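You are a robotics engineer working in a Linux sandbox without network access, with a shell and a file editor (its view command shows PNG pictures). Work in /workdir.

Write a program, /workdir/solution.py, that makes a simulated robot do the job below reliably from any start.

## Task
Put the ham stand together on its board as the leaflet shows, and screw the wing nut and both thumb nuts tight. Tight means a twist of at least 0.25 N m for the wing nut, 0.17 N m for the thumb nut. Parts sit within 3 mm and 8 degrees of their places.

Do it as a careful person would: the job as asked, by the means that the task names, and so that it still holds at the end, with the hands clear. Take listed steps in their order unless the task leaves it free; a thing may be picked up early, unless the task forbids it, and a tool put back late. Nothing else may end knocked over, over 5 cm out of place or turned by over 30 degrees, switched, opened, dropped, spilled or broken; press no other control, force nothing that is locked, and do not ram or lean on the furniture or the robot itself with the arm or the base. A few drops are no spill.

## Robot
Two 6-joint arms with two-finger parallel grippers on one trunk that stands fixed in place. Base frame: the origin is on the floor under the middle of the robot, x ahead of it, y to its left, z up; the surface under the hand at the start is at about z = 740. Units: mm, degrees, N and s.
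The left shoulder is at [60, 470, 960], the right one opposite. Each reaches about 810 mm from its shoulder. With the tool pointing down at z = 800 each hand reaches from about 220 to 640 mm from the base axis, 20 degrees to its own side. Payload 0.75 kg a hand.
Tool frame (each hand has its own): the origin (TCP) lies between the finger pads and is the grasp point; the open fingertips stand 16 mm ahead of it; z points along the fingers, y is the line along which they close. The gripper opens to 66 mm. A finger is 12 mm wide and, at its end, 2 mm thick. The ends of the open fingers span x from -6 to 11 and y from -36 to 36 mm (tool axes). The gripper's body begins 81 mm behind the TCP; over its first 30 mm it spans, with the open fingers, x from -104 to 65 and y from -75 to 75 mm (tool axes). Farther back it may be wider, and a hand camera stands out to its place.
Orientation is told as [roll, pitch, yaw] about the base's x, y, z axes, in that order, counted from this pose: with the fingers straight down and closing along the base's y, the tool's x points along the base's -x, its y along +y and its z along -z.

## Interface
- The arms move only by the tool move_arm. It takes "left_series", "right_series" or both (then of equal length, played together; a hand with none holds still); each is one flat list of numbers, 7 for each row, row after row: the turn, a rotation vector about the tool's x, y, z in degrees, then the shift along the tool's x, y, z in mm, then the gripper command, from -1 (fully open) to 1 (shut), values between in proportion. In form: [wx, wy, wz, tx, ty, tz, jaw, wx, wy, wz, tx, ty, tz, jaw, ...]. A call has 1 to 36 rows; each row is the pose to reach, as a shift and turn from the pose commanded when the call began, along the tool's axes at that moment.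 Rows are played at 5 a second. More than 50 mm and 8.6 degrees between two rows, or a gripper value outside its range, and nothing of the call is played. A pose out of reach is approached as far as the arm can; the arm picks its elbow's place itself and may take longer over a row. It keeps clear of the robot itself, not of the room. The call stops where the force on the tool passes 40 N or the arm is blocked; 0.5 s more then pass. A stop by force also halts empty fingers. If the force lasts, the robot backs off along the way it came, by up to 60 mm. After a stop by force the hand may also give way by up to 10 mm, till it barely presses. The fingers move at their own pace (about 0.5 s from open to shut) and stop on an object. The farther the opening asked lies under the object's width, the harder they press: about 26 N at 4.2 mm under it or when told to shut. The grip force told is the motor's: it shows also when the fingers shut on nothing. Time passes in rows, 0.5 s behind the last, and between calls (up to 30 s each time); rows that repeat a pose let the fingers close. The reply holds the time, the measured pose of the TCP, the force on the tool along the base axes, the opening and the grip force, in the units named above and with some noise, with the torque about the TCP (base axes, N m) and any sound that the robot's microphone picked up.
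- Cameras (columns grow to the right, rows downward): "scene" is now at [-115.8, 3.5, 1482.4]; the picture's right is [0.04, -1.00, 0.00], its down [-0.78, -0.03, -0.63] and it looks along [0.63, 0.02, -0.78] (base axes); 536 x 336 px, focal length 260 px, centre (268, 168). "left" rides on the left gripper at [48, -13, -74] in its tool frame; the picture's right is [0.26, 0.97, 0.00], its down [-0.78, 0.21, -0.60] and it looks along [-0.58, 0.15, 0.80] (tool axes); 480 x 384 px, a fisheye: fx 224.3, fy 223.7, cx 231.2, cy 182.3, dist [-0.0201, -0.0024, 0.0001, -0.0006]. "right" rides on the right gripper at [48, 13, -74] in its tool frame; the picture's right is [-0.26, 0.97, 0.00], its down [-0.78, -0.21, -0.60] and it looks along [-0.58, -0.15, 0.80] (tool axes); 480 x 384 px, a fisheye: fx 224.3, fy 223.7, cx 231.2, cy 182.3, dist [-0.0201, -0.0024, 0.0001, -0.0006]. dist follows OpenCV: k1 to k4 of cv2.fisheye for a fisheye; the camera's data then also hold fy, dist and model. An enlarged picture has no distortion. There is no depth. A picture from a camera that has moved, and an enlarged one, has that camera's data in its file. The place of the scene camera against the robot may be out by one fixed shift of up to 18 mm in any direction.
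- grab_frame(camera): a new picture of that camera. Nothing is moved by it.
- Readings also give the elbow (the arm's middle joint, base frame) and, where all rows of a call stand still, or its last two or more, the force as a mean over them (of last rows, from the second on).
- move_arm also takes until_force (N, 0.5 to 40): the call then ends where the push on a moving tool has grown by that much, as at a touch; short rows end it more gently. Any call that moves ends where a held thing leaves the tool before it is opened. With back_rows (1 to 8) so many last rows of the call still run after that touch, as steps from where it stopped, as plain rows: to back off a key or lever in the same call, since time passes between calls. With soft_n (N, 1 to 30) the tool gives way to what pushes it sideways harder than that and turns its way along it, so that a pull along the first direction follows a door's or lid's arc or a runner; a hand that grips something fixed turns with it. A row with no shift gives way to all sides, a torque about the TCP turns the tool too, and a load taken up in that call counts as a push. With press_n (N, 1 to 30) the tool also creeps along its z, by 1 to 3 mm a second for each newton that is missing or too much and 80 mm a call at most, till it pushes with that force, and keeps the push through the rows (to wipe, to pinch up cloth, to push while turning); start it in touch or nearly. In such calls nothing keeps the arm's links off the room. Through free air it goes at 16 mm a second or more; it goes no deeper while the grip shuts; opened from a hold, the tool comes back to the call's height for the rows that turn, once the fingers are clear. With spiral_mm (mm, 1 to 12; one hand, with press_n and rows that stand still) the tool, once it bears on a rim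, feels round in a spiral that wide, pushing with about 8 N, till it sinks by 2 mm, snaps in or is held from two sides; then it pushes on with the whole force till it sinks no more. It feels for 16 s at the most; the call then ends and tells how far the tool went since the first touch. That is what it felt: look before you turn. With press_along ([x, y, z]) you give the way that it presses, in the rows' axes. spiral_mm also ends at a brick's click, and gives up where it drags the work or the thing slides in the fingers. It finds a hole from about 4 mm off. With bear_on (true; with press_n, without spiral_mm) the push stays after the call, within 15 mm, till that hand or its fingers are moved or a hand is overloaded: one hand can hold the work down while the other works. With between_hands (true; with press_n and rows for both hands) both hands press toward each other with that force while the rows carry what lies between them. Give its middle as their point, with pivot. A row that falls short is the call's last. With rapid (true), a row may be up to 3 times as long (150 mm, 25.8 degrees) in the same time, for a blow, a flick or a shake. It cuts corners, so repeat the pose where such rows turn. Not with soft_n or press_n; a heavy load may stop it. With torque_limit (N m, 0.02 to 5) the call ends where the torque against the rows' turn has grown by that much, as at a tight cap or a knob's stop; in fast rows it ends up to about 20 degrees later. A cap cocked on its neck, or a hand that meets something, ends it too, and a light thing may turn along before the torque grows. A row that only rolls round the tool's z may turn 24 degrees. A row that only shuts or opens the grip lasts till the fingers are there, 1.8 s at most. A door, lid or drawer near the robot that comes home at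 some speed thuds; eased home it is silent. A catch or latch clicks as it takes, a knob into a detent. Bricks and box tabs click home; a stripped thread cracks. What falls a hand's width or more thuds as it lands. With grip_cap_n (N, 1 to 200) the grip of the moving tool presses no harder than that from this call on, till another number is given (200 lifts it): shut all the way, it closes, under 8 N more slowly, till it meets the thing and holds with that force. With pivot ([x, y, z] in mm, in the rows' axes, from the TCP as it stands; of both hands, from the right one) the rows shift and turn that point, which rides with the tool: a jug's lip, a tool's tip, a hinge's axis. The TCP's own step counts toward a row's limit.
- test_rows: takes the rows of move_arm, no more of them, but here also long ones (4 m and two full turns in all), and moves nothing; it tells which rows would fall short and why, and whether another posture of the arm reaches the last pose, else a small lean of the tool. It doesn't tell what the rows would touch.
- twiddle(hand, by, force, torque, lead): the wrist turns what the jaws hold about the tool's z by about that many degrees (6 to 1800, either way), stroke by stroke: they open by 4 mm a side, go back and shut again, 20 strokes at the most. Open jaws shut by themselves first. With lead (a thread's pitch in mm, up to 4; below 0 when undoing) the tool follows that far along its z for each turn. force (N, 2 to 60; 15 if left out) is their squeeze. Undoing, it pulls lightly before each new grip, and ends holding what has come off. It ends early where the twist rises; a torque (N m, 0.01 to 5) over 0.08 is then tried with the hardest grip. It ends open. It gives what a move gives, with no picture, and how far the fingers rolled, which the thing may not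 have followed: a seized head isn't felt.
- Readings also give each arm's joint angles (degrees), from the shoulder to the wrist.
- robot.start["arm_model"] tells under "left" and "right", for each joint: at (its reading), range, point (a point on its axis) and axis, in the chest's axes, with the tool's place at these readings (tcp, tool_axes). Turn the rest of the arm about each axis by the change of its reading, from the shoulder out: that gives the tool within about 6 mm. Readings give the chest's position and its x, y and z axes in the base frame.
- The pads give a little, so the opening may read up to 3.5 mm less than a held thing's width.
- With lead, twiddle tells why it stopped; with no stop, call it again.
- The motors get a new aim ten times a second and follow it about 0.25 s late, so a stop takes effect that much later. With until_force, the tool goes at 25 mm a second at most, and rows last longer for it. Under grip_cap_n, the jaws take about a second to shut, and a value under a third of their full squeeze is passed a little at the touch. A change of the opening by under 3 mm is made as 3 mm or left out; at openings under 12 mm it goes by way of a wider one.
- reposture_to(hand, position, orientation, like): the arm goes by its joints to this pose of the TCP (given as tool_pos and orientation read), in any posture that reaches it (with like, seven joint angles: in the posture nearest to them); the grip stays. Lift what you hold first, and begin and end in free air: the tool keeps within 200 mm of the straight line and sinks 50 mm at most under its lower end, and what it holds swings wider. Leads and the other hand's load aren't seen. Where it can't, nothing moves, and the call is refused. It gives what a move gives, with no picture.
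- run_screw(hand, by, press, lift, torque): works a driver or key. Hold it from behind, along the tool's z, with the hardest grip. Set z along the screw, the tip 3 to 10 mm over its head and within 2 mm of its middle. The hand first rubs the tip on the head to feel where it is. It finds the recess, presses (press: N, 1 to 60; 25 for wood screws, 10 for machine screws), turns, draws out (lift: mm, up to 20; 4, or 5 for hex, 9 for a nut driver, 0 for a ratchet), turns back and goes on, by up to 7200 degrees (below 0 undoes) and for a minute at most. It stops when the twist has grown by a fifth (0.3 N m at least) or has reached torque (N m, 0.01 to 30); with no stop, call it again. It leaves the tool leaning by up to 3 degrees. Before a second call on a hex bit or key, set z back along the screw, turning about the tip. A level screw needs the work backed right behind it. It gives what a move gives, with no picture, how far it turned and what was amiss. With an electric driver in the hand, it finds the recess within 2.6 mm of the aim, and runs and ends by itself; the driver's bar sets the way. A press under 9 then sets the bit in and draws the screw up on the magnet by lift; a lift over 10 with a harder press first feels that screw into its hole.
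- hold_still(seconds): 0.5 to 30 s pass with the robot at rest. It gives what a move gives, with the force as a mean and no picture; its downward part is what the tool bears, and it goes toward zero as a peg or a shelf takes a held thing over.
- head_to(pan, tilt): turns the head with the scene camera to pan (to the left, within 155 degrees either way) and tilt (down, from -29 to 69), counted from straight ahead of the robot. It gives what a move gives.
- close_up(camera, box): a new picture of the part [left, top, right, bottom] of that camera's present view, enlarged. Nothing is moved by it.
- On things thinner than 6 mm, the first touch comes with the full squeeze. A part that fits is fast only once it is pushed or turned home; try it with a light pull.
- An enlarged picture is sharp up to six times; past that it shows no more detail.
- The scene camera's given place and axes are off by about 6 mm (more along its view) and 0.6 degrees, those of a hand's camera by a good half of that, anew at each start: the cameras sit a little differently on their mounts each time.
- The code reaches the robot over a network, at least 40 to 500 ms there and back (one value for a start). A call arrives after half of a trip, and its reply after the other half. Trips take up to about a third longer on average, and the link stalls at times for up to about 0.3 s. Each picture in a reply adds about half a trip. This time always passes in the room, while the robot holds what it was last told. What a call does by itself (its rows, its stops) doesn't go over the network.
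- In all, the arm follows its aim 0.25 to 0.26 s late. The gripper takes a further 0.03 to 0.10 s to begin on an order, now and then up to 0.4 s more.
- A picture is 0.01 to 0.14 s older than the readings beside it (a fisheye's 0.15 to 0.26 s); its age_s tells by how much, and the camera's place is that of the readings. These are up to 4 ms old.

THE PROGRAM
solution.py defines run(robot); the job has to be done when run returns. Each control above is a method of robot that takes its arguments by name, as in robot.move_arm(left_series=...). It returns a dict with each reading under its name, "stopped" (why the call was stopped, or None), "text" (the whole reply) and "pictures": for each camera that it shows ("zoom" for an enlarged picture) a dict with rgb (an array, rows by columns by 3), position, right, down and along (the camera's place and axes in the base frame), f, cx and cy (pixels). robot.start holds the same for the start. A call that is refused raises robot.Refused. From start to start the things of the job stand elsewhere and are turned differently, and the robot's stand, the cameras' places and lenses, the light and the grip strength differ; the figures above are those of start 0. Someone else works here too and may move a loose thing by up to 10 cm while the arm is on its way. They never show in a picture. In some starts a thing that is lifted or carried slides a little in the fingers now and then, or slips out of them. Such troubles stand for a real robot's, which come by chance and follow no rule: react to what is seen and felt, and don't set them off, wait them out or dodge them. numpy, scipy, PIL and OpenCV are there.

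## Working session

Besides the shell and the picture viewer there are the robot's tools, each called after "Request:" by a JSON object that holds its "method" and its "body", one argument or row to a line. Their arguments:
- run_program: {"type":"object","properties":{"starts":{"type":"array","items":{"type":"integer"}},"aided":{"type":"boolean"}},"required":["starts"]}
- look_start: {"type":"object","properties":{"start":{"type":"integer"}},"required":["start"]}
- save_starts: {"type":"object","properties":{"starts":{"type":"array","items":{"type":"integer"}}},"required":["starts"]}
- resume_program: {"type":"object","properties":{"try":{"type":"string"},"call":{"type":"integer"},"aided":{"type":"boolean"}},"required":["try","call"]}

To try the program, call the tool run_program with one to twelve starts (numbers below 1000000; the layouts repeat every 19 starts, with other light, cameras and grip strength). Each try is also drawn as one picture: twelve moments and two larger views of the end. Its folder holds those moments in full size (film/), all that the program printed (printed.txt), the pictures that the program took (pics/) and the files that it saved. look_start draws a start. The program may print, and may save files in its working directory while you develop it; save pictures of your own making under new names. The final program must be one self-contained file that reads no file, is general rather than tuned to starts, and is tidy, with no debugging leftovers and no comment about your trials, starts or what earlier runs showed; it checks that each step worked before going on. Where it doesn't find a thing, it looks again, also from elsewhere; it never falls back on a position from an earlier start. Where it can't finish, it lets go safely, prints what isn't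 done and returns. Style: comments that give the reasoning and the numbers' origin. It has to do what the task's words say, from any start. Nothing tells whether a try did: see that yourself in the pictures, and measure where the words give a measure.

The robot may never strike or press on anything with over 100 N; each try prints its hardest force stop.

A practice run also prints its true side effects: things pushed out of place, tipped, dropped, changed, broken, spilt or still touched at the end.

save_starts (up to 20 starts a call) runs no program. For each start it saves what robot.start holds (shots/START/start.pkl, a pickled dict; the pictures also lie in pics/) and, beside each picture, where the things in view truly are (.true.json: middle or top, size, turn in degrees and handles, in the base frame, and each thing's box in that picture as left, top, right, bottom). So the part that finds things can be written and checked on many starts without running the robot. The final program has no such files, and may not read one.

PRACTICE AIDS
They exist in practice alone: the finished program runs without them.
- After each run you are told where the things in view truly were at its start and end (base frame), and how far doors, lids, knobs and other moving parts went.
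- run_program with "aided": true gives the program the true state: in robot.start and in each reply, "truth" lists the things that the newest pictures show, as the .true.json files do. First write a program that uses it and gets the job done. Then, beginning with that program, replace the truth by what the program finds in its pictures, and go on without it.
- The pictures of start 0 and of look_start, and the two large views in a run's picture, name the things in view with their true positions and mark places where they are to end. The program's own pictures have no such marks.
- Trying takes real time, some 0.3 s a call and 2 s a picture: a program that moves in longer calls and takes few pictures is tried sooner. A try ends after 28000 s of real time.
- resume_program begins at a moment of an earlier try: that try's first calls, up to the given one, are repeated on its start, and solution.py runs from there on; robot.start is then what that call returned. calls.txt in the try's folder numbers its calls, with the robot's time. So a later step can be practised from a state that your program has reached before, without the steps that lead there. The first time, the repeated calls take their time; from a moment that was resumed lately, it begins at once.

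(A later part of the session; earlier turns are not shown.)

```bash
cd /workdir/dev; cat i_job.py
```

```text
# ---------------------------------------------------------------------------
# The job
# ---------------------------------------------------------------------------
WRIST_SWING = 120   # degrees either way; beyond, the gripper's bracket comes under the forearm


class Job:
    def __init__(self, robot):
        self.robot, self.belief = robot, Belief()
        self.hands = [Hand(robot, self.belief, side) for side in ("left", "right")]
        self.table = Table(self.belief)
        self.layout = Layout(self.table, self.hands)
        self.eyes = Eyes(robot, self.table, self.hands)
        self.oriented = False
        self.stand = [self.table.board]     # the board and what is on it so far
        self.slack = None                   # a nut that is on its thread but not yet tight
        self.turns = collections.Counter()  # how far each nut has been screwed on
        self.hops = collections.Counter()   # how often each part has been moved about
        self.misses = collections.Counter() # how often a hand didn't see a part where it was expected
        self.sought = set()                 # parts that the hands have looked for
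        self.ready = set()                  # parts that can go to their seats from where they lie

    # --- Getting about ---
    def other(self, hand):
        return self.hands[hand is self.hands[0]]

    def room(self, hand):
        load = carry(hand.held.value, points_on_shape(hand.held.shape, 12)) if hand.held else None
        bodies = self.layout.bodies(hand.held) + self.other(hand).bodies()
        return Room(hand, bodies, max(hand.width, 0 if hand.shut else hand.opening), load)

    def travel(self, hand, goal):
        target = joint_angles(hand.shoulder, goal)
        for lift in (0, 45):    # out of a tight place the way may lead straight up
            if lift:
                hand.lift(lift)
            room = self.room(hand)
            for margin, scatter in ((18, 0), (15, 60), (6, 0), (6, 100)) if room.gaps(target).min() > 0 else ():
                way = room.route(hand.true_q, target, margin, scatter)
                if way:
                    note("travel", hand.side, goal[:3, 3].round(), "via", len(way) - 2, margin, level=2)  # DEV
                    return hand.follow(way)
        raise Trouble(f"the {hand.side} hand finds no free way")

    def park(self, hand):
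        """Out of the other hand's way and of the scene camera's view."""
        goal = pose((250, 560 * hand.sign, 1100), DOWN)
        if gap(hand.T, goal)[0] > 50:
            self.travel(hand, goal)

    # --- Finding ---
    def get_bearings(self):
        table = self.table
        unknown = Shape()
        unknown.box((150, 900), (-700, 700), (TABLE_Z, TABLE_Z + ROD_TOP + 10))     # all that the table may hold
        table.clutter = [Body(np.eye(4), unknown)]
        view, tints = self.take_stock()
        if not table.board.found:
            self.search(table.board)
        for hand in self.hands:
            self.introduce(hand)
        table.map_ground(view, tints)
        note("ground", table.edge, "board", table.board.T[:3, 3].round(1), yaw_of(table.board.T) / DEG)  # DEV
        self.layout.plan_board()
        self.oriented = True

    def take_stock(self):
        """With the hands out of the way, check every thing and find those that have moved."""
        table = self.table
        for hand in self.hands:
            self.park(hand)
        view = self.eyes.survey()
        tints = table.tints(view)
        loose = [t for t in table.things if t.parent is None]
        for thing in loose:
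            if thing.found and not self.eyes.look_at(self.eyes, thing):
                thing.found = False
        lost = [t for t in loose if not t.found]
        for thing in lost:
            if self.misses[thing] % 3 < 2:      # if the hand keeps missing what the head finds, let it search
                table.find(view, thing, tints)
            note("found", thing.name, thing.found, thing.T[:3, 3].round(), level=2)  # DEV
        table.map_ground(view, tints)
        if lost:
            self.ready.clear()
        if table.board in lost and self.oriented and len(self.stand) == 1:
            self.layout.plan_board()
        return view, tints

    def search(self, thing):
        """Go over the table with the hands' cameras, beginning where the thing was last seen."""
        points = [np.array([x, y, TABLE_Z]) for x in (290, 500) for y in range(-500, 501, 200)]
        for point in sorted(points, key=lambda p: norm(p - thing.T[:3, 3])):
            hand = self.layout.nearest_hand(pose(point))
            self.park(self.other(hand))
            goal = vantage(self.room(hand), point, 260)
            if goal is not None:
                self.travel(hand, goal)
                view = self.eyes.zoom(hand, point, max(150, thing.kind.radius))
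                if self.table.find(view, thing, self.table.tints(view), hand.bodies()):
                    note("searched", thing.name, thing.T[:3, 3].round())  # DEV
                    return
        raise Trouble(f"the {thing.name} is nowhere to be seen")

    def introduce(self, hand):
        """Let a hand learn its camera's mount and, from the board, its joints' errors.
        The first looks are from the board's side, where its edges stand well apart."""
        board = self.table.board
        end = min((-110, 90), key=lambda x: norm(carry(board.T, (x, 0, 0)) - hand.shoulder))
        for x, distance, bearing in ((RING_X, 280, 0), (end, 240, 35), (end, 240, -35)):
            point = carry(board.T, (x, 0, BOARD_TOP))
            goal = vantage(self.room(hand), point, distance, bearing * hand.sign)
            if goal is not None:
                self.travel(hand, goal)
                self.eyes.learn_mount(hand)
                self.eyes.insist(self.eyes.zoom(hand, point, 170), self.stand, hand.mistrust, (0, 0.4), good=0.8)
        hand.trusted = True
        self.park(hand)

    def draw_near(self, thing):
        """Bring the nearest hand's camera over a thing. Returns that hand."""
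        hand = self.layout.nearest_hand(thing.T)
        goal = vantage(self.room(hand), thing.middle, 150)
        if goal is not None:
            self.travel(hand, goal)
        return hand

    # --- Taking and setting down ---
    def close_in(self, hand, thing, grip, look):
        """Bring the open fingers about a thing, guided by look(), and shut them."""
        def behold():
            if not look():
                self.misses[thing] += 1
                thing.found = thing in self.stand
                raise Trouble(f"the {thing.name} is out of sight")

        hand.shunned.append(grip.onto(thing.T))     # until the grip has worked
        hand.opening = grip.opening
        self.travel(hand, shifted(grip.onto(thing.T), UP * (grip.rise + LOOK_HEIGHT)))
        behold()
        hand.arrive(shifted(grip.onto(thing.T), UP * grip.rise), 10, tolerance=2.5, tries=2)
        for tolerance in (1.4, 1.7, 2.0, 2.5, 3.5):
            behold()
            if hand.miss(grip.onto(thing.T)) < tolerance:
                break
            hand.arrive(grip.onto(thing.T), grip.rise, tolerance=1.2, tries=3)
        else:
            raise Trouble(f"the hand doesn't get to the {thing.name}")
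        note("grasp", thing.name, "miss", carry(inv(hand.T) @ grip.onto(thing.T), grip.contact) - grip.contact, gap(hand.T, grip.onto(thing.T))[1], level=2)  # DEV
        hand.grip()
        note("width", hand.width, "of", grip.width, STATE.reply[hand.side + "_finger_force"], level=2)  # DEV
        if not -5 < hand.width - grip.width < 2.5:
            raise Trouble(f"the grip on the {thing.name} failed")
        hand.shunned.pop()

    def take(self, thing, transfer):
        """Get hold of a thing with the hand and the grip of this Transfer."""
        hand, grip = transfer.hand, transfer.grip
        self.close_in(hand, thing, grip, lambda: self.eyes.look_at(hand, thing))
        transfer.source = thing.T
        # The jaws centre the thing and square it up; along the pads it stays where it was.
        contact = pose(grip.contact)
        off = inv(hand.T @ contact) @ thing.T @ grip.pose @ contact
        off = pose(off[:3, 3] * (1, 0, 1), rot(rotvec(off) * (0, 1, 0)))
        thing.put(contact @ off @ inv(grip.pose @ contact), np.zeros(6), hand)
        thing.loosen(np.r_[1.0, 0.4, 1.0, np.radians([1.2, 1.5, 1.2])], contact)
        hand.held, hand.transfer = thing, transfer

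    def fetch(self, thing, transfer):
        hand = transfer.hand
        note("fetch", thing.name, hand.side, "lean", transfer.grip.lean, "w", transfer.grip.width, "cost", round(transfer.cost, 1), thing.T[:3, 3].round(), "to", transfer.target[:3, 3].round())  # DEV
        self.park(self.other(hand))
        self.take(thing, transfer)
        self.ready.discard(thing)
        if transfer.to_seat:    # of the ways that it can lie on its seat, the planned one now counts as unturned
            turn = -yaw_of(inv(self.layout.seat_pose(thing, planned=True)) @ transfer.target)
            thing.turn(turn)
            transfer.turn(turn)
        hand.lift(35)
        self.check_load(hand)

    def check_load(self, hand, view=None):
        """See how the held thing lies; it can slide along the pads and turn between them."""
        thing, contact = hand.held, pose(hand.transfer.grip.contact)
        still, loose = np.array([(0.5, 0.03, 0.5, 0.1, 0.8, 0.2), (4, 0.3, 4, 3, 7, 3)]) * np.repeat((1, DEG), 3)

        def allow(guess):
            sigma, slide, turn = guess
            thing.value = contact @ pose(R=rot((0, turn * DEG, 0))) @ inv(contact) @ thing.value @ flat(z=slide)
            thing.loosen(sigma, contact)

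        slides = [s for s in (0, -12, 12, -24, 24, -36, 36) if abs(s) < thing.kind.height / 2]
        guesses = [(still, 0, 0)] + [(loose, slide, turn) for turn in (0, -18, 18) for slide in slides]
        if not self.eyes.insist(view or self.eyes.zoom(hand, self.eyes.outline(thing), 18), [thing], allow, guesses):
            raise Trouble(f"the {thing.name} isn't in the hand as it should be")
        note("in hand", carry(hand.held.value, (0, 0, 0)).round(1), round(hand.width, 1), level=3)  # DEV

    def let_go(self, hand, parent=None):
        hand.relax()    # or the push would drive the fingertips into the ground
        thing, hand.held = hand.held, None
        thing.ride(parent)
        thing.loosen(spread(1.0, 1.0, 1.0, 1.5 * bool(thing.kind.period)))
        hand.release()
        hand.lift(max(hand.transfer.grip.rise, self.eyes.outline(thing)[:, 2].max() - hand.T[2, 3] + FINGERTIP) + 15)

    def set_down(self, hand):
        thing, target = hand.held, hand.transfer.target

        def tool_at(height):
            return shifted(target, UP * height) @ inv(thing.value)

        self.travel(hand, tool_at(35))
        with contextlib.suppress(Trouble):      # unseen, it can still be set down by feel
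            self.check_load(hand)
        hand.arrive(tool_at(10), 12, tolerance=3, tries=2)
        hand.touch_down(thing.T[2, 3] - target[2, 3])
        self.let_go(hand)
        rest = thing.T
        thing.put(flat(*rest[:2, 3], target[2, 3], yaw_of(rest)), np.zeros(6))
        thing.loosen(spread(6, 0.4, 0.2, 4 * bool(thing.kind.period)))
        if not self.eyes.look_at(hand, thing):
            raise Trouble(f"the {thing.name} isn't where it was put")

    def drag_board(self):
        board, layout = self.table.board, self.layout
        pair = layout.plan_drag()
        if pair is None:
            raise Trouble("the board can't be taken")
        note("drag", [(t.grip.lean, round(float(t.cost), 1)) for t in pair], layout.way[0][:3, 3].round(), yaw_of(layout.way[0]) / DEG)  # DEV
        for transfer in pair:
            hand, grip = transfer.hand, transfer.grip
            self.close_in(hand, board, grip, lambda: self.look_at_stand(hand, carry(board.T @ grip.pose, grip.contact), 80))
        holds = {hand: inv(board.T) @ hand.T for hand in self.hands}
        poses = [between(board.T, layout.way[0], share) for share in np.linspace(0, 1, 17)[1:]]
        try:
            play_together({hand: hand.aims_along([hand.joints_for(T @ hold) for T in poses])
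                           for hand, hold in holds.items()}, 16.0)
            layout.way.pop(0)
        except Stopped:
            pass    # a pin got away: what is left of this leg is done with a new grip
        # The board now lies where the two grips have got to.
        was, now = (np.array([T[:3, 3] for T in ends]) for ends in (holds.values(), [h.T for h in self.hands]))
        turn = flat(yaw=np.arctan2(*(now[1] - now[0])[1::-1]) - np.arctan2(*(was[1] - was[0])[1::-1]))
        board.value = shifted(turn, np.r_[(now - carry(turn, was)).mean(0)[:2], TABLE_Z])
        board.loosen(spread(7, 0.2, 0.05, 2))
        for transfer in pair:
            hand = transfer.hand
            hand.glide(hand.T)      # ease the pull off before letting go
            hand.release()
        for transfer in pair:
            transfer.hand.lift(35)
            self.look_at_stand(transfer.hand, carry(board.T @ transfer.grip.pose, transfer.grip.contact), 120)
        self.look_at_stand(self.eyes, board.T[:3, 3], 230)
        note("dragged", board.T[:3, 3], yaw_of(board.T) / DEG)  # DEV

    # --- Putting parts on the stand ---
    def look_at_stand(self, source, point, radius):
        return self.see_stand(self.eyes.zoom(source, point, radius))

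    def see_stand(self, view, *more):
        """The board slides under a light touch, with all that is on it, and the parts shift in their play."""
        def allow(share):
            self.table.board.loosen(spread(5, 0.2, 0.05, 2) * share ** 2)
            for thing in self.stand[1:]:
                thing.loosen(self.layout.seats[thing].play * share)

        return self.eyes.insist(view, self.stand + list(more), allow, (0.2, 1.0))

    def watch(self, hand):
        """See the held part against its seat, from the hand and from the head."""
        thing = hand.held
        entry = self.layout.seats[thing].entry
        points = np.vstack([self.eyes.outline(thing), carry(self.layout.seat_pose(thing), np.outer([entry, min(0, entry - 50)], UP))])
        view = self.eyes.zoom(hand, points, 35)
        self.check_load(hand, view)
        if not any([self.see_stand(view), self.see_stand(self.eyes.zoom(self.eyes, points, 20), thing)]):
            raise Trouble("the stand is out of sight")

    def tool_for(self, thing, height):
        return self.layout.seat_pose(thing) @ pose(UP * height) @ inv(thing.value)

    def line_up(self, hand, aside):
        """Bring the held part to rest 3 mm over its pins, true to about half of what their taper catches."""
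        thing = hand.held
        entry, tolerance = self.layout.seats[thing].entry, 0.7 if thing.kind in THREADS else 1.0
        for attempt in range(7):
            self.watch(hand)
            goal = shifted(self.tool_for(thing, entry + 3), aside)
            note("line up", thing.name, self.layout.offset(thing)[:3, 3] - UP * entry, "miss", round(hand.miss(goal), 2), "doubt", thing.doubt(self.layout.seats[thing].base, thing.T[:3, 3]), level=2)  # DEV
< truncated lines 292-318 >
...)
        raise Trouble(f"the {thing.name} doesn't go on")

    def lower(self, hand):
        """Slide the held part down to its seat, or a nut to its thread. A pin's tip catches in the
        hole when the part is pushed aside; it comes free when the hand eases off."""
        thing, layout = hand.held, self.layout
        rest = THREADS[thing.kind].length if thing.kind in THREADS else 0.0
        for _ in range(8):
            if layout.height(thing) < rest + 12:
                break
            try:
                hand.glide(self.tool_for(thing, max(rest + 7, layout.height(thing) - 60)), 5.0, until_force=8)
            except Stopped:
                hand.relax()
                hand.lift(4)
            self.watch(hand)
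            note("lowered", thing.name, layout.offset(thing)[:3, 3], rotvec(layout.offset(thing)) / DEG, hand.upthrust, level=2)  # DEV
        for attempt in range(3):
            if attempt:
                hand.relax()
                hand.lift(4)
            hand.touch_down(np.clip(layout.height(thing) - rest, 0, 12))
            self.watch(hand)
            note("down", thing.name, layout.offset(thing)[:3, 3], rotvec(layout.offset(thing)) / DEG, hand.upthrust, level=2)  # DEV
            if layout.height(thing) < rest + layout.seats[thing].leeway:
                return

    def fit(self, hand):
        thing, transfer = hand.held, hand.transfer
        self.bring(hand)
        self.enter(hand)
        for attempt in range(3):
            if attempt:     # it hangs on its pins: take hold again
                self.take(thing, transfer)
                self.stand.remove(thing)
            # On its pins a part must not be carried off. Whatever happens, it is let go and looked at.
            with contextlib.suppress(Trouble):
                self.lower(hand)
                if thing.kind in THREADS:       # half a turn under the push takes the thread
                    hand.roll(180, 8.0, pivot=thing.value[0, 3], torque_limit=0.15)
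            self.stand.append(thing)
            self.slack = thing if thing.kind in THREADS else None
            self.let_go(hand, self.layout.seats[thing].base)
            if not any([self.inspect(source, thing) for source in (hand, self.eyes)]):
                raise Trouble(f"the {thing.name} doesn't show on its seat")
            note("fitted", thing.name, self.layout.offset(thing)[:3, 3], rotvec(self.layout.offset(thing)) / DEG)  # DEV
            if self.slack or self.layout.height(thing) < self.layout.seats[thing].leeway:
                return self.shake()
        raise Trouble(f"the {thing.name} doesn't go down")

    def inspect(self, source, thing):
        """Whether a part shows on the stand: where it is believed to be, or else on its seat."""
        def allow(guess):
            if guess:
                self.layout.settle(thing)
                thing.loosen(spread(0.5, guess, 1.0, 0))

        view = self.eyes.zoom(source, self.eyes.outline(thing), 35)
        self.see_stand(view)
        return self.eyes.insist(view, [thing], allow, (0, 2, 10))

    def shake(self):
        """After a push on the stand, all its parts lie somewhere in their play."""
        height = self.slack and np.clip(self.layout.height(self.slack), 0, self.layout.seats[self.slack].entry)
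        for thing in self.stand[1:]:
            self.layout.settle(thing, height if thing is self.slack else 0.0)
        if self.slack:
            self.slack.loosen(spread(0, 1.0, 0, 10 * bool(self.slack.kind.period)))
        self.table.board.loosen(spread(1.0, 0, 0, 0.3))

    # --- Screwing the nuts down ---
    def turning_pose(self, hand, nut):
        """The tool about the nut and wound back, the fingertips 6 mm over the nut's seat: they clear
        that, and reach the nut all the way down. The wings lie between the fingers."""
        T = self.layout.seat_pose(nut) @ flat(z=6 + FINGERTIP, yaw=yaw_of(self.layout.offset(nut))) @ pose(R=DOWN)
        wound = joint_angles(hand.shoulder, T)[5] + WRIST_SWING * DEG
        return T @ flat(yaw=-wound + (wound % nut.kind.period if nut.kind.period else 0)) @ flat(-THREADS[nut.kind].pad_x)

    def wind_back(self, hand, nut):
        """Open the jaws, turn them back, and bring them true to the nut as it is seen."""
        hand.relax()
        hand.release()
        for attempt in range(4):
            goal = self.turning_pose(hand, nut)
            off, turn = goal[:3, 3] - hand.T[:3, 3], (hand.joints_for(goal)[5] - hand.q[5]) / DEG
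            note("wound", self.layout.offset(nut)[:3, 3], "yoke", yaw_of(self.layout.offset(self.table.yoke)) / DEG, "hand", -off @ goal[:3, :3], round(turn), level=2)  # DEV
            if attempt and norm(off) < 2.0 and abs(turn) < 6:
                return
            if abs(turn) > 6:   # the rolling shakes the joints loose, so they follow even a small shift
                hand.roll(turn, shift=off)
            else:
                hand.arrive(goal, 6, tolerance=1.2)
                hand.relax()
            if not self.look_at_stand(hand, nut.middle, 55):
                raise Trouble(f"the {nut.name} is out of sight")

    def stroke(self, hand, nut, slow):
        """Turn the nut until the wrist is at its end or the twist rises; True on the latter.
        A quick stroke overshoots its limit, so that is set low."""
        thread, start = THREADS[nut.kind], hand.q[5]
        pace = 3.0 if slow else 8.0 if thread.pad_x else 23.0
        hand.grip()
        if self.layout.height(nut) > thread.length - 0.5:   # the thread may not have taken yet
            hand.sink(3, 3.0)
        met = hand.roll(min(WRIST_SWING - start / DEG, 30 * pace), pace, pivot=thread.pad_x,
                        torque_limit=thread.torque if slow else 0.12)
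        turned = hand.q[5] - start
        self.turns[nut] += turned / (2 * np.pi)
        nut.value = nut.value @ flat(z=-thread.pitch * turned / (2 * np.pi), yaw=-turned)
        self.shake()
        return met

    def tighten(self, nut):
        hand, thread, rise = self.layout.nearest_hand(nut.T), THREADS[nut.kind], nut.kind.height + 15
        hand.opening = thread.opening
        self.travel(hand, shifted(self.turning_pose(hand, nut), UP * rise))
        self.look_at_stand(hand, nut.middle, 55)
        hand.arrive(self.turning_pose(hand, nut), rise, tolerance=1.2)
        slow, due = False, thread.length / thread.pitch
        for _ in range(22):     # twice what the thread's length takes
            self.wind_back(hand, nut)
            met = self.stroke(hand, nut, slow)
            # A weak grip may slip on the seated nut just short of the limit, still well over the task's torque.
            if slow and (met or self.turns[nut] > due + 2 and self.layout.height(nut) < 2.5):
                break
            slow = met
        else:
            raise Trouble(f"the {nut.name} doesn't get tight")
        hand.relax()
        hand.release()
        hand.lift(rise)
        self.inspect(hand, nut)
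        note("tight", nut.name, met, self.turns[nut], self.layout.offset(nut)[:3, 3], "yoke", yaw_of(self.layout.offset(self.table.yoke)) / DEG)  # DEV
        if self.layout.height(nut) > 2.5 and self.turns[nut] < 0.6 * due:
            raise Trouble(f"the {nut.name} binds above its seat")
        self.slack = None
        self.shake()

    def square_up(self):
        """Tightening twists the yoke to the end of its play, which carries the nuts some 3 mm
        aside. A pinch on the bar, with the jaws square to the board, turns it back."""
        yoke, bar = self.table.yoke, self.table.bar
        for _ in range(2):
            twist = yaw_of(inv(self.layout.seat_pose(yoke, planned=True)) @ yoke.T)
            note("twist", twist / DEG)  # DEV
            choices = grips([(0, 0, 7)], np.subtract(ACROSS, twist / DEG), 20, SLIGHT, 4.5, 24)
            transfer = plan_transfer(self.hands, bar.shape, choices, bar.T, [bar.T], 0, self.layout.bodies(bar))
            if abs(twist) < 2 * DEG or transfer is None:
                return
            hand = transfer.hand
            self.close_in(hand, bar, transfer.grip, lambda: self.look_at_stand(hand, bar.middle, 70))
            hand.relax()
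            hand.release()
            hand.lift(transfer.grip.rise + 20)
            yoke.value = yoke.value @ flat(yaw=-twist)
            self.shake()
            self.look_at_stand(hand, bar.middle, 70)

    # --- The order of work ---
    @property
    def waiting(self):
        return [t for t in self.layout.seats if t not in self.stand]

    def advance(self):
        """Do the next thing that is to be done."""
        if not self.oriented:
            return self.get_bearings()
        for hand in self.hands:
            if hand.held:
                return self.fit(hand) if hand.transfer.to_seat else self.set_down(hand)
            if not hand.trusted:
                return self.introduce(hand)
        if self.slack:
            return self.tighten(self.slack)
        for thing in self.waiting:      # what isn't found could be in the way
            if not thing.found and (thing is self.waiting[0] or thing not in self.sought):
                self.sought.add(thing)
                return self.search(thing)
        if self.layout.way:
            return self.move_board()
        # Once the yoke is up, an arm can hardly reach across the stand: the last parts are passed over before.
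        for thing in self.waiting if self.waiting[0] is self.table.yoke else self.waiting[:1]:
            transfer = thing.found and thing not in self.ready and self.plan_detour(thing)
            if transfer:
                self.hops[thing] += 1
                return self.fetch(thing, transfer)
        thing = self.waiting[0]
        transfer = self.layout.plan_step(thing, thing.T)
        if transfer is None:
            self.ready.clear()
            self.eyes.look_at(self.draw_near(thing), thing)     # from close by it may prove to lie otherwise
            raise Trouble(f"no hand can take the {thing.name} to its place")
        transfer.to_seat = True
        self.fetch(thing, transfer)

    def move_board(self):
        layout = self.layout
        for thing in self.waiting:
            if thing.found and layout.is_swept(thing, thing.T):
                transfer = layout.plan_move(thing, layout.spots(thing, [layout.nearest_hand(thing.T)]))
                return self.fetch(thing, transfer) if transfer else layout.plan_board(fixed=thing)
        self.drag_board()

    def plan_detour(self, thing):
        """A Transfer to a handier place, if the part can't well go to its seat from where it lies."""
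        layout = self.layout
        step = None if layout.is_on_board(thing) else layout.plan_step(thing, thing.T)
        if (step is None or step.cost > AWKWARD + 3) and self.hops[thing] < 6:
            hop = layout.plan_hop(thing)
            if hop and (step is None or hop.cost < step.cost - 2):
                return hop
        if step:
            self.ready.add(thing)
        return None

    def get_clear(self):
        """Ease off, let go of all but a carried part, and rise a little."""
        for hand in self.hands:
            hand.relax()
            if hand.held and hand.width < hand.transfer.grip.width - 6:     # it has slipped out
                self.lose(hand.held)
                hand.held = None
            if hand.shut and not hand.held:
                hand.release()
            if hand.T[2, 3] < 1060:
                hand.lift(30)

    def recover(self):
        """After a trouble: get clear, and see how things stand."""
        self.get_clear()
        for hand in self.hands:
            if hand.held:
                transfer = hand.transfer
                transfer.troubles += 1
                if transfer.troubles == 2 and hand.held.kind is not YOKE:   # begin anew, with another grip
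                    transfer.reverse()
                    hand.shunned.append(transfer.grip.onto(transfer.source))
                    hand.trusted = False
        if self.oriented:
            self.take_stock()
            last = self.stand[-1]
            if len(self.stand) > 1 and not (self.inspect(self.eyes, last) or self.inspect(self.draw_near(last), last)):
                self.lose(self.stand.pop())
                self.slack = None

    def lose(self, thing):
        thing.put(thing.T, np.zeros(6))
        thing.found = False
        self.turns[thing] = 0

    def withdraw(self):
        """Put back what a hand still holds, and take both hands away."""
        for hand in self.hands:
            for attempt in range(3):
                with contextlib.suppress(Trouble, self.robot.Refused):
                    if attempt or hand.shut:
                        self.get_clear()
                    if hand.held:
                        hand.transfer.reverse()
                        self.set_down(hand)
                    self.park(hand)
                    break

    def report(self):
        """Hold each part against the task's measures, as far as the head's camera can tell."""
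        faults = [f"the {thing.name} isn't on the stand" for thing in self.waiting]
        for thing in self.stand[1:]:
            if thing is self.slack:
                faults.append(f"the {thing.name} isn't tight")
            elif thing.kind not in THREADS:     # the other nuts were felt to be tight
                seen = self.inspect(self.eyes, thing)
                mm, degrees = gap(self.layout.offset(thing), np.eye(4))
                note("report", thing.name, seen, self.layout.offset(thing)[:3, 3], degrees)  # DEV
                if not seen or mm > 3 or degrees > 8:
                    faults.append(f"the {thing.name} doesn't show in its place")
        print("Not done: " + "; ".join(faults) if faults else "The ham stand is put together and its nuts are tight.")


def run(robot):
    job = Job(robot)
    troubles, troubled = collections.Counter(), False     # counted by how far the job had got
    while (job.waiting or job.slack) and max(troubles.values(), default=0) < 6:
        try:
            if troubled:
                job.recover()
            troubled = False
            job.advance()
            progress(job)  # DEV
        except (Trouble, robot.Refused) as trouble:
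            print("Trouble:", trouble)
            note("TROUBLE", trouble, [f.name for f in traceback.extract_tb(trouble.__traceback__)[2:6]])  # DEV
            troubles[len(job.stand), job.slack] += 1
            troubled = True
            checkpoint(f"t{STATE.calls}", job)  # DEV
            if troubles[len(job.stand), job.slack] >= 3: break  # DEV
    if not (job.waiting or job.slack):
        with contextlib.suppress(Trouble, robot.Refused):
            job.square_up()
    truth(job)  # DEV
    job.withdraw()
    job.report()
```

```bash
cd /workdir/dev; cat h_eyes.py e_hand.py
```

```text
# ---------------------------------------------------------------------------
# Looking: enlarged pictures of just what matters, fitted into the belief
# ---------------------------------------------------------------------------
class Eyes:
    """Takes the pictures. Like a Hand it has a side, a camera and a lens: the scene camera's."""
    side = "scene"

    def __init__(self, robot, table, hands):
        self.robot, self.table, self.hands, self.belief = robot, table, hands, table.belief
        robot.head_to(pan=0, tilt=52)
        picture = robot.grab_frame(camera="scene")["pictures"]["scene"]
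        self.camera = Frame(self.belief, camera_pose(picture), spread(12, 12, 0.6, 0.6))
        self.lens = View(picture, self.camera)

    def enlarge(self, source, low, high):
        box = np.r_[np.maximum(np.floor(low), 0), np.minimum(np.ceil(high), source.lens.size)]
        picture = self.robot.close_up(camera=source.side, box=[int(x) for x in box])["pictures"]["zoom"]
        if source is not self:      # the picture tells the newest reading of the arm
            source.take_reading(camera_pose(picture) @ inv(source.mount))
        return picture

    def survey(self):
        """The whole table, stitched from six enlarged pictures."""
        whole = self.robot.grab_frame(camera="scene")["pictures"]["scene"]
        grid = table_grid(20).reshape(-1, 3)
        uv = np.clip(self.lens.project(np.vstack([grid, grid[grid[:, 0] < 580] + 170 * UP])), 0, self.lens.size)
        us, vs = (np.linspace(uv[:, k].min(), uv[:, k].max(), n + 1) for k, n in ((0, 3), (1, 2)))
        tiles = [self.enlarge(self, (us[i] - 2, vs[j] - 2), (us[i + 1] + 2, vs[j + 1] + 2))
                 for i in range(3) for j in range(2)]
        return View(stitch(whole, tiles), self.camera)

    def zoom(self, source, points, margin):
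        """A view of these points with so many mm about them, or None if they are out of sight."""
        lens = source.lens
        uv = lens.project(np.reshape(points, (-1, 1, 3)) + margin * np.vstack([np.eye(3), -np.eye(3)])).reshape(-1, 2)
        if lens.contains(uv).mean() < 0.2:
            return None
        uv = np.clip(uv, 0, lens.size)
        shape = lens.size if source is self else np.full(2, lens.size.min())
        size = shape * np.clip((np.ptp(uv, axis=0) / shape).max(), 1 / 6, 1)    # sharp up to six times
        low = np.clip((uv.min(0) + uv.max(0) - size) / 2, 0, lens.size - size)
        return View(self.enlarge(source, low, low + size), source.camera)

    def blockers(self):
        return self.table.known + [body for hand in self.hands for body in hand.bodies()]

    def see(self, view, things, least=0.55, blockers=None):
        """Learn from a view if it shows the things where the belief allows them to be.
        Returns the support, or 0 if they don't show."""
        if view is None:
            return 0.0
        before = self.belief.save()
        was = [t.T for t in things]  # DEV
        sightings = fit_edges(self.belief, view, things, blockers or self.blockers())
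        support = support_of(sightings)
        record(self, view, things, sightings, support, was, before)  # DEV
        if support < least:
            self.belief.restore(before)
            return 0.0
        return support

    def insist(self, view, things, allow, guesses, good=0.72):
        """See the things after allow(guess) has let them move, with ever bolder guesses until one
        fits well. A bolder one has to do clearly better to be kept. Returns the best support."""
        before = self.belief.save()
        best, kept = 0.0, before
        for guess in guesses if view else ():
            allow(guess)
            support = self.see(view, things)
            if support > best + 0.06:
                best, kept = support, self.belief.save()
            self.belief.restore(before)
            if support > good:
                break
        self.belief.restore(kept)
        return best

    def outline(self, thing):
        return carry(thing.T, np.vstack(thing.shape.corners))

    def look_at(self, source, thing):
        """Whether a loose thing is still about where it was; if so, its pose is sharpened."""
        margin = 8 + 3 * thing.doubt(source.camera, thing.middle)
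        turn = bool(thing.kind.period)
        moves = spread(0.3, 0.05, 0.05, 0.5 * turn), spread(4, 1, 2, 10 * turn)
        return self.insist(self.zoom(source, self.outline(thing), margin), [thing], thing.loosen, moves)

    def learn_mount(self, hand):
        """Find where the hand's camera sits against the fingers, from a narrow and a wide opening."""
        if hand.fingers.doubt(hand.camera, hand.T[:3, 3]) < 0.7:
            return
        for opening in (60, 20, 60):
            hand.opening = opening
            hand.release()
            hand.fingers.shape, hand.fingers.name = fingertips_shape(hand.width), "fingers"
            points = carry(hand.T, np.vstack(hand.fingers.shape.corners))
            view = self.zoom(hand, points, 2 + 3 * hand.fingers.doubt(hand.camera, hand.T[:3, 3]))
            self.see(view, [hand.fingers], 0.7, [hand.fingers])


# ---------------------------------------------------------------------------
# The arms. Link lengths and limits are those of robot.start["arm_model"].
# ---------------------------------------------------------------------------
AXES = np.array([(0, 0, 1), (0, 1, 0), (0, 1, 0), (1, 0, 0), (0, 1, 0), (1, 0, 0)], float)
LINKS = np.array([(0, 0, 0), (0, 0, 0), (59.55, 0, 300), (200, 0, 0), (100, 0, 0), (104.7, 0, 0)])
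FLANGE_TO_TCP = pose((95.05, 0, 0), rot((0, 90 * DEG, 0)))
UPPER_ARM, FOREARM, WRIST_TO_TCP = norm(LINKS[2]), 300.0, 199.75
# Kept off the stops, off the stretched elbow (-79) and off the straight wrist (0).
LOWEST, HIGHEST = np.radians([(-120, -95, -62, -150, 12, -170), (120, 64, 82, 150, 120, 170)])
DOWN = np.diag([-1.0, 1.0, -1.0])   # the tool's axes at orientation [0, 0, 0]
FULL_OPENING, FINGERTIP = 66.0, 15.6
PAD_X = 3.5     # the middle of the fingertips lies so far off the tool's z axis
# Measured by moving each joint to and fro: it stops short of its aim by FRICTION
# and hangs beyond it by SAG.
FRICTION = np.radians([0.28, 0.58, 0.38, 0.13, 0.1, 0.27])
SAG = np.radians([0.0, 0.35, 0.1, 0.0, 0.1, 0.0])
WIND_BACK = np.radians([0.6, 0.8, 0.7, 0.8, 0.8, 1.2])     # enough to take up each joint's slack
JOINT_PACE = np.radians([3.5, 3.5, 3.5, 6, 6, 7])          # in one row of a free move


def chain(shoulder, q):
    """The frames of the six links, then the tool's."""
    frames = [pose(shoulder)]
    for axis, link, angle in zip(AXES, LINKS, q):
        frames.append(frames[-1] @ pose(link, rot(axis * angle)))
    return frames[1:] + [frames[-1] @ FLANGE_TO_TCP]


def joint_angles(shoulder, T):
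    """The joint angles for a tool pose, elbow up. Out of reach gives the stretched arm."""
    wrist = T[:3, 3] - WRIST_TO_TCP * T[:3, 2] - shoulder
    d, offset = norm(wrist), np.arctan2(LINKS[2, 0], LINKS[2, 2])
    at_shoulder = np.arccos(np.clip((UPPER_ARM ** 2 + d ** 2 - FOREARM ** 2) / (2 * UPPER_ARM * d), -1, 1))
    at_elbow = np.arccos(np.clip((UPPER_ARM ** 2 + FOREARM ** 2 - d ** 2) / (2 * UPPER_ARM * FOREARM), -1, 1))
    q0 = np.arctan2(wrist[1], wrist[0])
    q1 = np.pi / 2 - np.arctan2(wrist[2], norm(wrist[:2])) - at_shoulder - offset
    q2 = np.pi / 2 + offset - at_elbow
    M = (rot(UP * q0) @ rot((0, q1 + q2, 0))).T @ T[:3, :3] @ FLANGE_TO_TCP[:3, :3].T
    return np.array([q0, q1, q2, np.arctan2(M[1, 0], -M[2, 0]), np.arccos(np.clip(M[0, 0], -1, 1)),
                     np.arctan2(M[0, 1], M[0, 2])])


def joint_margin(q):
    return min((q - LOWEST).min(), (HIGHEST - q).min())


def joint_line(start, goal, fineness=1):
    n = int(fineness * (abs(goal - start) / JOINT_PACE).max()) + 1
    return [start + (goal - start) * (k + 1) / n for k in range(n)]


def between(A, B, share):
    return pose(A[:3, 3] + share * (B[:3, 3] - A[:3, 3]), A[:3, :3] @ rot(share * rotvec(inv(A) @ B)))


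def gap(A, B):
    """Distance in mm and angle in degrees between two poses."""
    return norm(A[:3, 3] - B[:3, 3]), norm(rotvec(inv(A) @ B)) / DEG


def finger_corners(opening, side, depths):
    """A finger is a wedge; these slopes were fitted to its outline in the hand's camera."""
    return [(x, side * (opening / 2 + y), FINGERTIP - d)
            for d in depths for x in (-1.3 - 0.34 * d, 9.0 + 0.185 * d) for y in (0.088 * d - 0.06, 1.21 + 0.467 * d)]


def fingertips_shape(opening):
    s = Shape()
    for side in (-1, 1):
        corners = finger_corners(opening, side, (0, 24))
        s.solid(corners)
        for a, b in ((0, 2), (2, 3), (0, 4), (3, 7)):   # the edges of its outline
            s.line(corners[a], corners[b], 0.15)
    return s


# The gripper's body as boxes in the tool's axes: rail, hand camera, bracket, motor.
GRIPPER_BOXES = (((-34, 34), (-75, 75), (-120, -81)), ((34, 62), (-26, 26), (-125, -62)),
                 ((-104, -34), (-28, 28), (-150, -81)), ((-30, 30), (-30, 30), (-200, -120)))


def gripper_shape(opening):
    s = Shape()
    for side in (-1, 1):
        s.solid(finger_corners(opening, side, (0, 55)))
        s.box((-18, 18), side * (opening / 2 + np.array([0, 28])), (-81, FINGERTIP - 55))
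    for box in GRIPPER_BOXES[:1] + GRIPPER_BOXES[2:]:
        s.box(*box)
    return s


class Trouble(Exception):
    """A step didn't work out; it may on another try."""


class Stopped(Trouble):
    """A move ended early: the arm met something, or lost what it held."""


class Hand:
    """An arm as a frame of the belief. Its states are the errors of its joint readings:
    a fixed offset, a give under its own weight, and a rest that changes as it moves."""
    OFFSET = np.radians([1.5, 0.8, 0.8, 3.2, 2.2, 3.0])
    GIVE = np.radians([0.4, 0.4])
    REST = np.radians([0.1, 0.1, 0.12, 0.25, 0.25, 0.3])

    def __init__(self, robot, belief, side):
        self.robot, self.side, self.sign = robot, side, 1 if side == "left" else -1
        start = robot.start
        self.shoulder = np.add(start["chest position"], start["arm_model"][side]["point"][1])
        self.value, self.q, self.known_pose = np.zeros(14), None, (None, None)
        belief.enrol(self, np.r_[self.OFFSET, self.GIVE, self.REST])
        self.read(start)
        # The errors turn the tool by degrees, but shift the fingertips by some millimetres only.
        belief.measure(motion_of(self.T[:3, 3]) @ self.jacobian(), np.zeros(3), (7, 7, 4))
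        self.aim, self.way = self.reading, np.zeros(6)
        self.opening, self.shut = FULL_OPENING, False
        self.held, self.transfer = None, None
        self.trusted = False    # whether its errors have been learnt, with no cause for doubt since
        self.shunned = []       # tool poses at which a grip went wrong
        self.mount = inv(self.reading) @ camera_pose(start["pictures"][side])
        self.camera = Frame(belief, self.mount, spread(2.5, 3.4, 0.35, 0.35), parent=self)
        self.fingers, self.gripper = (Frame(belief, np.eye(4), np.zeros(6), parent=self) for _ in range(2))
        self.lens = View(start["pictures"][side], self.camera)

    def nudge(self, d):
        self.value = self.value + d

    def mistrust(self, share):
        self.belief.fade(self.at[:6], 1.0, share * self.OFFSET)

    def error_basis(self, q):
        """How the joints' errors follow from the states; the give goes with each lever."""
        fore = np.cos(q[1] + q[2])
        levers = np.zeros((6, 2))
        levers[1, 0], levers[2, 1] = 0.6 * fore + 0.8 * np.sin(q[1] + 0.2), fore
        return np.c_[np.eye(6), levers, np.eye(6)]

    @property
    def true_q(self):
        return self.q + self.error_basis(self.q) @ self.value

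    @property
    def T(self):
        key = (self.q.tobytes(), self.value.tobytes())
        if key != self.known_pose[0]:
            self.known_pose = key, chain(self.shoulder, self.true_q)[-1]
        return self.known_pose[1]

    def jacobian(self):
        frames = chain(self.shoulder, self.true_q)
        turns = np.array([F[:3, :3] @ axis for F, axis in zip(frames, AXES)])
        twists = np.c_[np.cross([F[:3, 3] for F in frames[:6]], turns), turns].T
        J = np.zeros((6, len(self.belief.cov)))
        J[:, self.at] = twists @ self.error_basis(self.q)
        return J

    def joints_for(self, T):
        """What the joints will read when the tool truly is at T."""
        q = joint_angles(self.shoulder, T)
        return q - self.error_basis(q) @ self.value

    def read(self, reply):
        turn = Rotation.from_euler("xyz", reply[self.side + "_orientation"], degrees=True).as_matrix()
        self.width, self.upthrust = reply[self.side + "_grip_width"], reply[self.side + "_ft_force"][2]
        self.take_reading(pose(reply[self.side + "_tool_pos"], turn @ DOWN))

    def take_reading(self, T):
        q = joint_angles(self.shoulder, T)
        if self.q is not None:      # the rest is new after a move of some 30 degrees
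            keep = np.exp(-(abs(q - self.q) + 0.3 * abs(q - self.q).max()) / (30 * DEG))
            self.belief.fade(self.at[8:], keep, self.REST * np.sqrt(1 - keep ** 2))
            self.value = np.r_[self.value[:8], self.value[8:] * keep]
        self.reading, self.q = T, q

    def bodies(self):
        """What of this arm may hide things from a camera."""
        frames, forearm = chain(self.shoulder, self.true_q), Shape()
        forearm.box((-30, 320), (-32, 32), (-32, 32))
        self.gripper.shape, self.gripper.veil = gripper_shape(self.width), 1.5
        return [self.gripper, Body(frames[2], forearm, 5.0)]

    # --- Motion. The robot doesn't tell its aim, so it is tracked here. ---
    def aims_along(self, path):
        """Aims that lead each joint by its friction, in the way that it moves."""
        aims, last = [], self.q
        for q in path:
            moving = abs(q - last) > 0.1 * DEG
            self.way, last = np.where(moving, np.sign(q - last), self.way), np.where(moving, q, last)
            aims.append(chain(self.shoulder, q + self.way * FRICTION - SAG)[-1])
        return aims

    def downward(self, T):
        """The way that each joint turns as the tool sinks from this pose."""
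        return np.where(self.joints_for(shifted(T, -UP)) >= self.joints_for(T), 1.0, -1.0)

    def aim_at_rest(self, way):
        """The aim that has just brought the joints here, each in this way."""
        return chain(self.shoulder, self.q + way * FRICTION - SAG)[-1]

    def rows_through(self, aims, pace):
        """Fill in rows so that none is longer than pace mm or pace / 5 degrees."""
        rows, last = [], self.aim
        for aim in aims:
            mm, degrees = gap(last, aim)
            n = int(max(mm / pace, degrees / min(8.0, 1 + pace / 5))) + 1
            rows += [between(last, aim, (k + 1) / n) for k in range(n)]
            last = aim
        return rows

    @property
    def jaw(self):
        return 1.0 if self.shut else 1 - 2 * self.opening / FULL_OPENING

    def series(self, rows):
        steps = [inv(self.aim) @ row for row in rows]
        return [float(x) for D in steps for x in (*rotvec(D) / DEG, *D[:3, 3], self.jaw)]

    def account(self, reply, aim):
        """Take in the reply to a move toward this aim; a stop puts the aim where the tool is."""
        self.read(reply)
        self.aim = self.reading if reply["stopped"] else aim
        if reply["stopped"]:
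            self.way = np.zeros(6)

    def anchor(self, share=1.0):
        """At rest in free air the aim leads the reading by the friction: let the tracked aim
        agree with that. Whatever a move fell short by is thus made up for in the next."""
        self.aim = between(self.aim, self.aim_at_rest(self.way), share)

    def play(self, aims, pace=30.0, **options):
        return play_together({self: aims}, pace, **options)

    def work_jaws(self, shut):
        self.shut = shut
        try:
            self.play([self.aim] * 2)
        except Stopped:     # a stop halts the fingers, too
            self.play([self.aim] * 2)

    def grip(self):
        self.work_jaws(True)

    def release(self):
        self.work_jaws(False)

    def relax(self):
        """Aim at where the tool is, with no lead: it then pushes on nothing and stays put."""
        self.way = np.zeros(6)
        self.play(self.aims_along([self.q]))

    def roll(self, degrees, pace=23.0, shift=(0, 0, 0), pivot=0.0, **options):
        """Shift the aim, then turn the tool by pace degrees in a row, about a line that lies
        pivot mm off its z axis. Returns whether the call ended at the torque limit."""
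        turns = np.linspace(0, degrees, int(abs(degrees) / pace) + 2)
        first = pose(self.aim[:3, :3].T @ shift)
        steps = [(turn, first @ flat(pivot, yaw=turn * DEG) @ flat(-pivot)) for turn in (*turns, degrees)]
        series = [float(x) for turn, D in steps for x in (0, 0, turn, *D[:3, 3], self.jaw)]
        reply = self.robot.move_arm(**{self.side + "_series": series}, **options)
        self.account(reply, self.aim @ steps[-1][1])
        note("roll", round(degrees), "q5", self.q[5] / DEG, "at", self.T[:3, 3], "F", reply[self.side + "_ft_force"], "M", reply[self.side + "_wrist_torque"], "w", self.width, reply[self.side + "_finger_force"], level=2)  # DEV
        if reply["stopped"]:
            self.relax()
        return "torque" in (reply["stopped"] or "")

    def follow(self, way):
        """Go through these true joint angles, halting at each so as not to cut the corner."""
        path = [q for a, b in zip(way, way[1:]) for q in joint_line(a, b) + [b]]
        self.play(self.aims_along([q - self.error_basis(q) @ self.value for q in path + path[-1:]]), 48.0)
        self.anchor()

    def line(self, start, goal, step):
        n = int(max(gap(start, goal)[0] / step, gap(start, goal)[1] / 5)) + 1
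        return [self.joints_for(between(start, goal, (k + 1) / n)) for k in range(n)]

    def glide(self, goal, pace=15.0, start=None, **options):
        """Move the tool along a straight line."""
        path = self.line(self.T if start is None else start, goal, 0.9 * pace)
        return self.play(self.aims_along(path), pace, **options)

    def sink(self, depth, pace, **options):
        """Lower the aim straight down. No joint is led anew, so none jumps sideways."""
        return self.play([shifted(self.aim, UP * -depth)], pace, **options)

    def touch_down(self, height):
        """Sink by about height, until the tool trails its aim by 3.5 mm: a push of some 5 N.
        After a lift the aim first has to cross the joints' friction, which is no touch."""
        start = self.T[2, 3] + np.clip(self.aim[2, 3] - self.aim_at_rest(self.downward(self.T))[2, 3], 0, 8)
        aimed = 0.0
        for step in [start - self.T[2, 3] + height + 3.0] + [3.0] * 6:
            self.sink(step, 4.0)
            aimed += step
            note("touch", aimed, start - self.T[2, 3], self.upthrust, level=2)  # DEV
            if aimed - (start - self.T[2, 3]) > 3.5:
                return
        raise Trouble("nothing met the hand on its way down")

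    def lift(self, height):
        self.glide(shifted(self.T, UP * height), 8.0)
        self.anchor()

    def arrive(self, goal, rise=0.0, tolerance=0.6, tries=4):
        """Come down to a pose exactly, from rise mm above it.

        Friction leaves a plain move some millimetres off, but the same approach repeats to
        half a millimetre if every joint comes from the same side. So the joints are wound
        back, the approach is rehearsed, and what it missed by is added to the next."""
        top, way = shifted(goal, UP * rise), self.downward(goal)
        for attempt in range(tries):
            over = self.joints_for(top)
            path = self.line(self.T, top, 12)[:-1] if gap(self.T, top)[0] > 12 else []
            path += [over - way * WIND_BACK * share for share in (1, 1, 0.67, 0.33, 0)]
            aims = self.aims_along(path + (self.line(top, goal, 6) if rise else []))
            self.play(aims + aims[-1:], 20.0)
            if self.T[2, 3] - goal[2, 3] > 3 and self.upthrust > 9:     # in free air it reads under 5 N
                raise Stopped("something is in the way")
            miss = self.miss(goal)
            self.anchor(1.0 if miss > 2 else 0.5)   # half of a small miss is mere scatter
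            note("arrive", self.side, (self.T[:3, 3] - goal[:3, 3]).round(1), round(gap(self.T, goal)[1], 2), self.upthrust, level=2)  # DEV
            if miss < tolerance:
                break
        return miss

    def miss(self, goal):
        """How far the fingertips, or the underside of what they hold, are off their place. Less
        counts where the jaws will centre a thing anyway, and in the height of a part over its pins."""
        point = self.held.value[:3, 3] if self.held else UP * FINGERTIP
        off = carry(self.T, point) - carry(goal, point)
        off = off * (1, 1, 0.3) if self.held else off @ goal[:3, :3] * (1, 0.6, 0.8)
        return norm(off) + 0.2 * gap(self.T, goal)[1]


def play_together(aims, pace, **options):
    """Play the hands' aims, in as many calls as it takes. Returns the last reply."""
    rows = {hand: hand.rows_through(poses, pace) for hand, poses in aims.items()}
    count = max(map(len, rows.values()))
    rows = {hand: r + r[-1:] * (count - len(r)) for hand, r in rows.items()}
    done = 0
    while done < count:
        n = 1   # a call has 36 rows at most, and its turns must stay under a half turn
        while n < min(36, count - done) and all(gap(h.aim, r[done + n])[1] < 165 for h, r in rows.items()):
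            n += 1
        series = {hand.side + "_series": hand.series(r[done:done + n]) for hand, r in rows.items()}
        reply = next(iter(aims)).robot.move_arm(**series, **options)
        done += n
        for hand, r in rows.items():
            hand.account(reply, r[done - 1])
        if reply["stopped"]:
            raise Stopped(reply["stopped"])
    return reply
```

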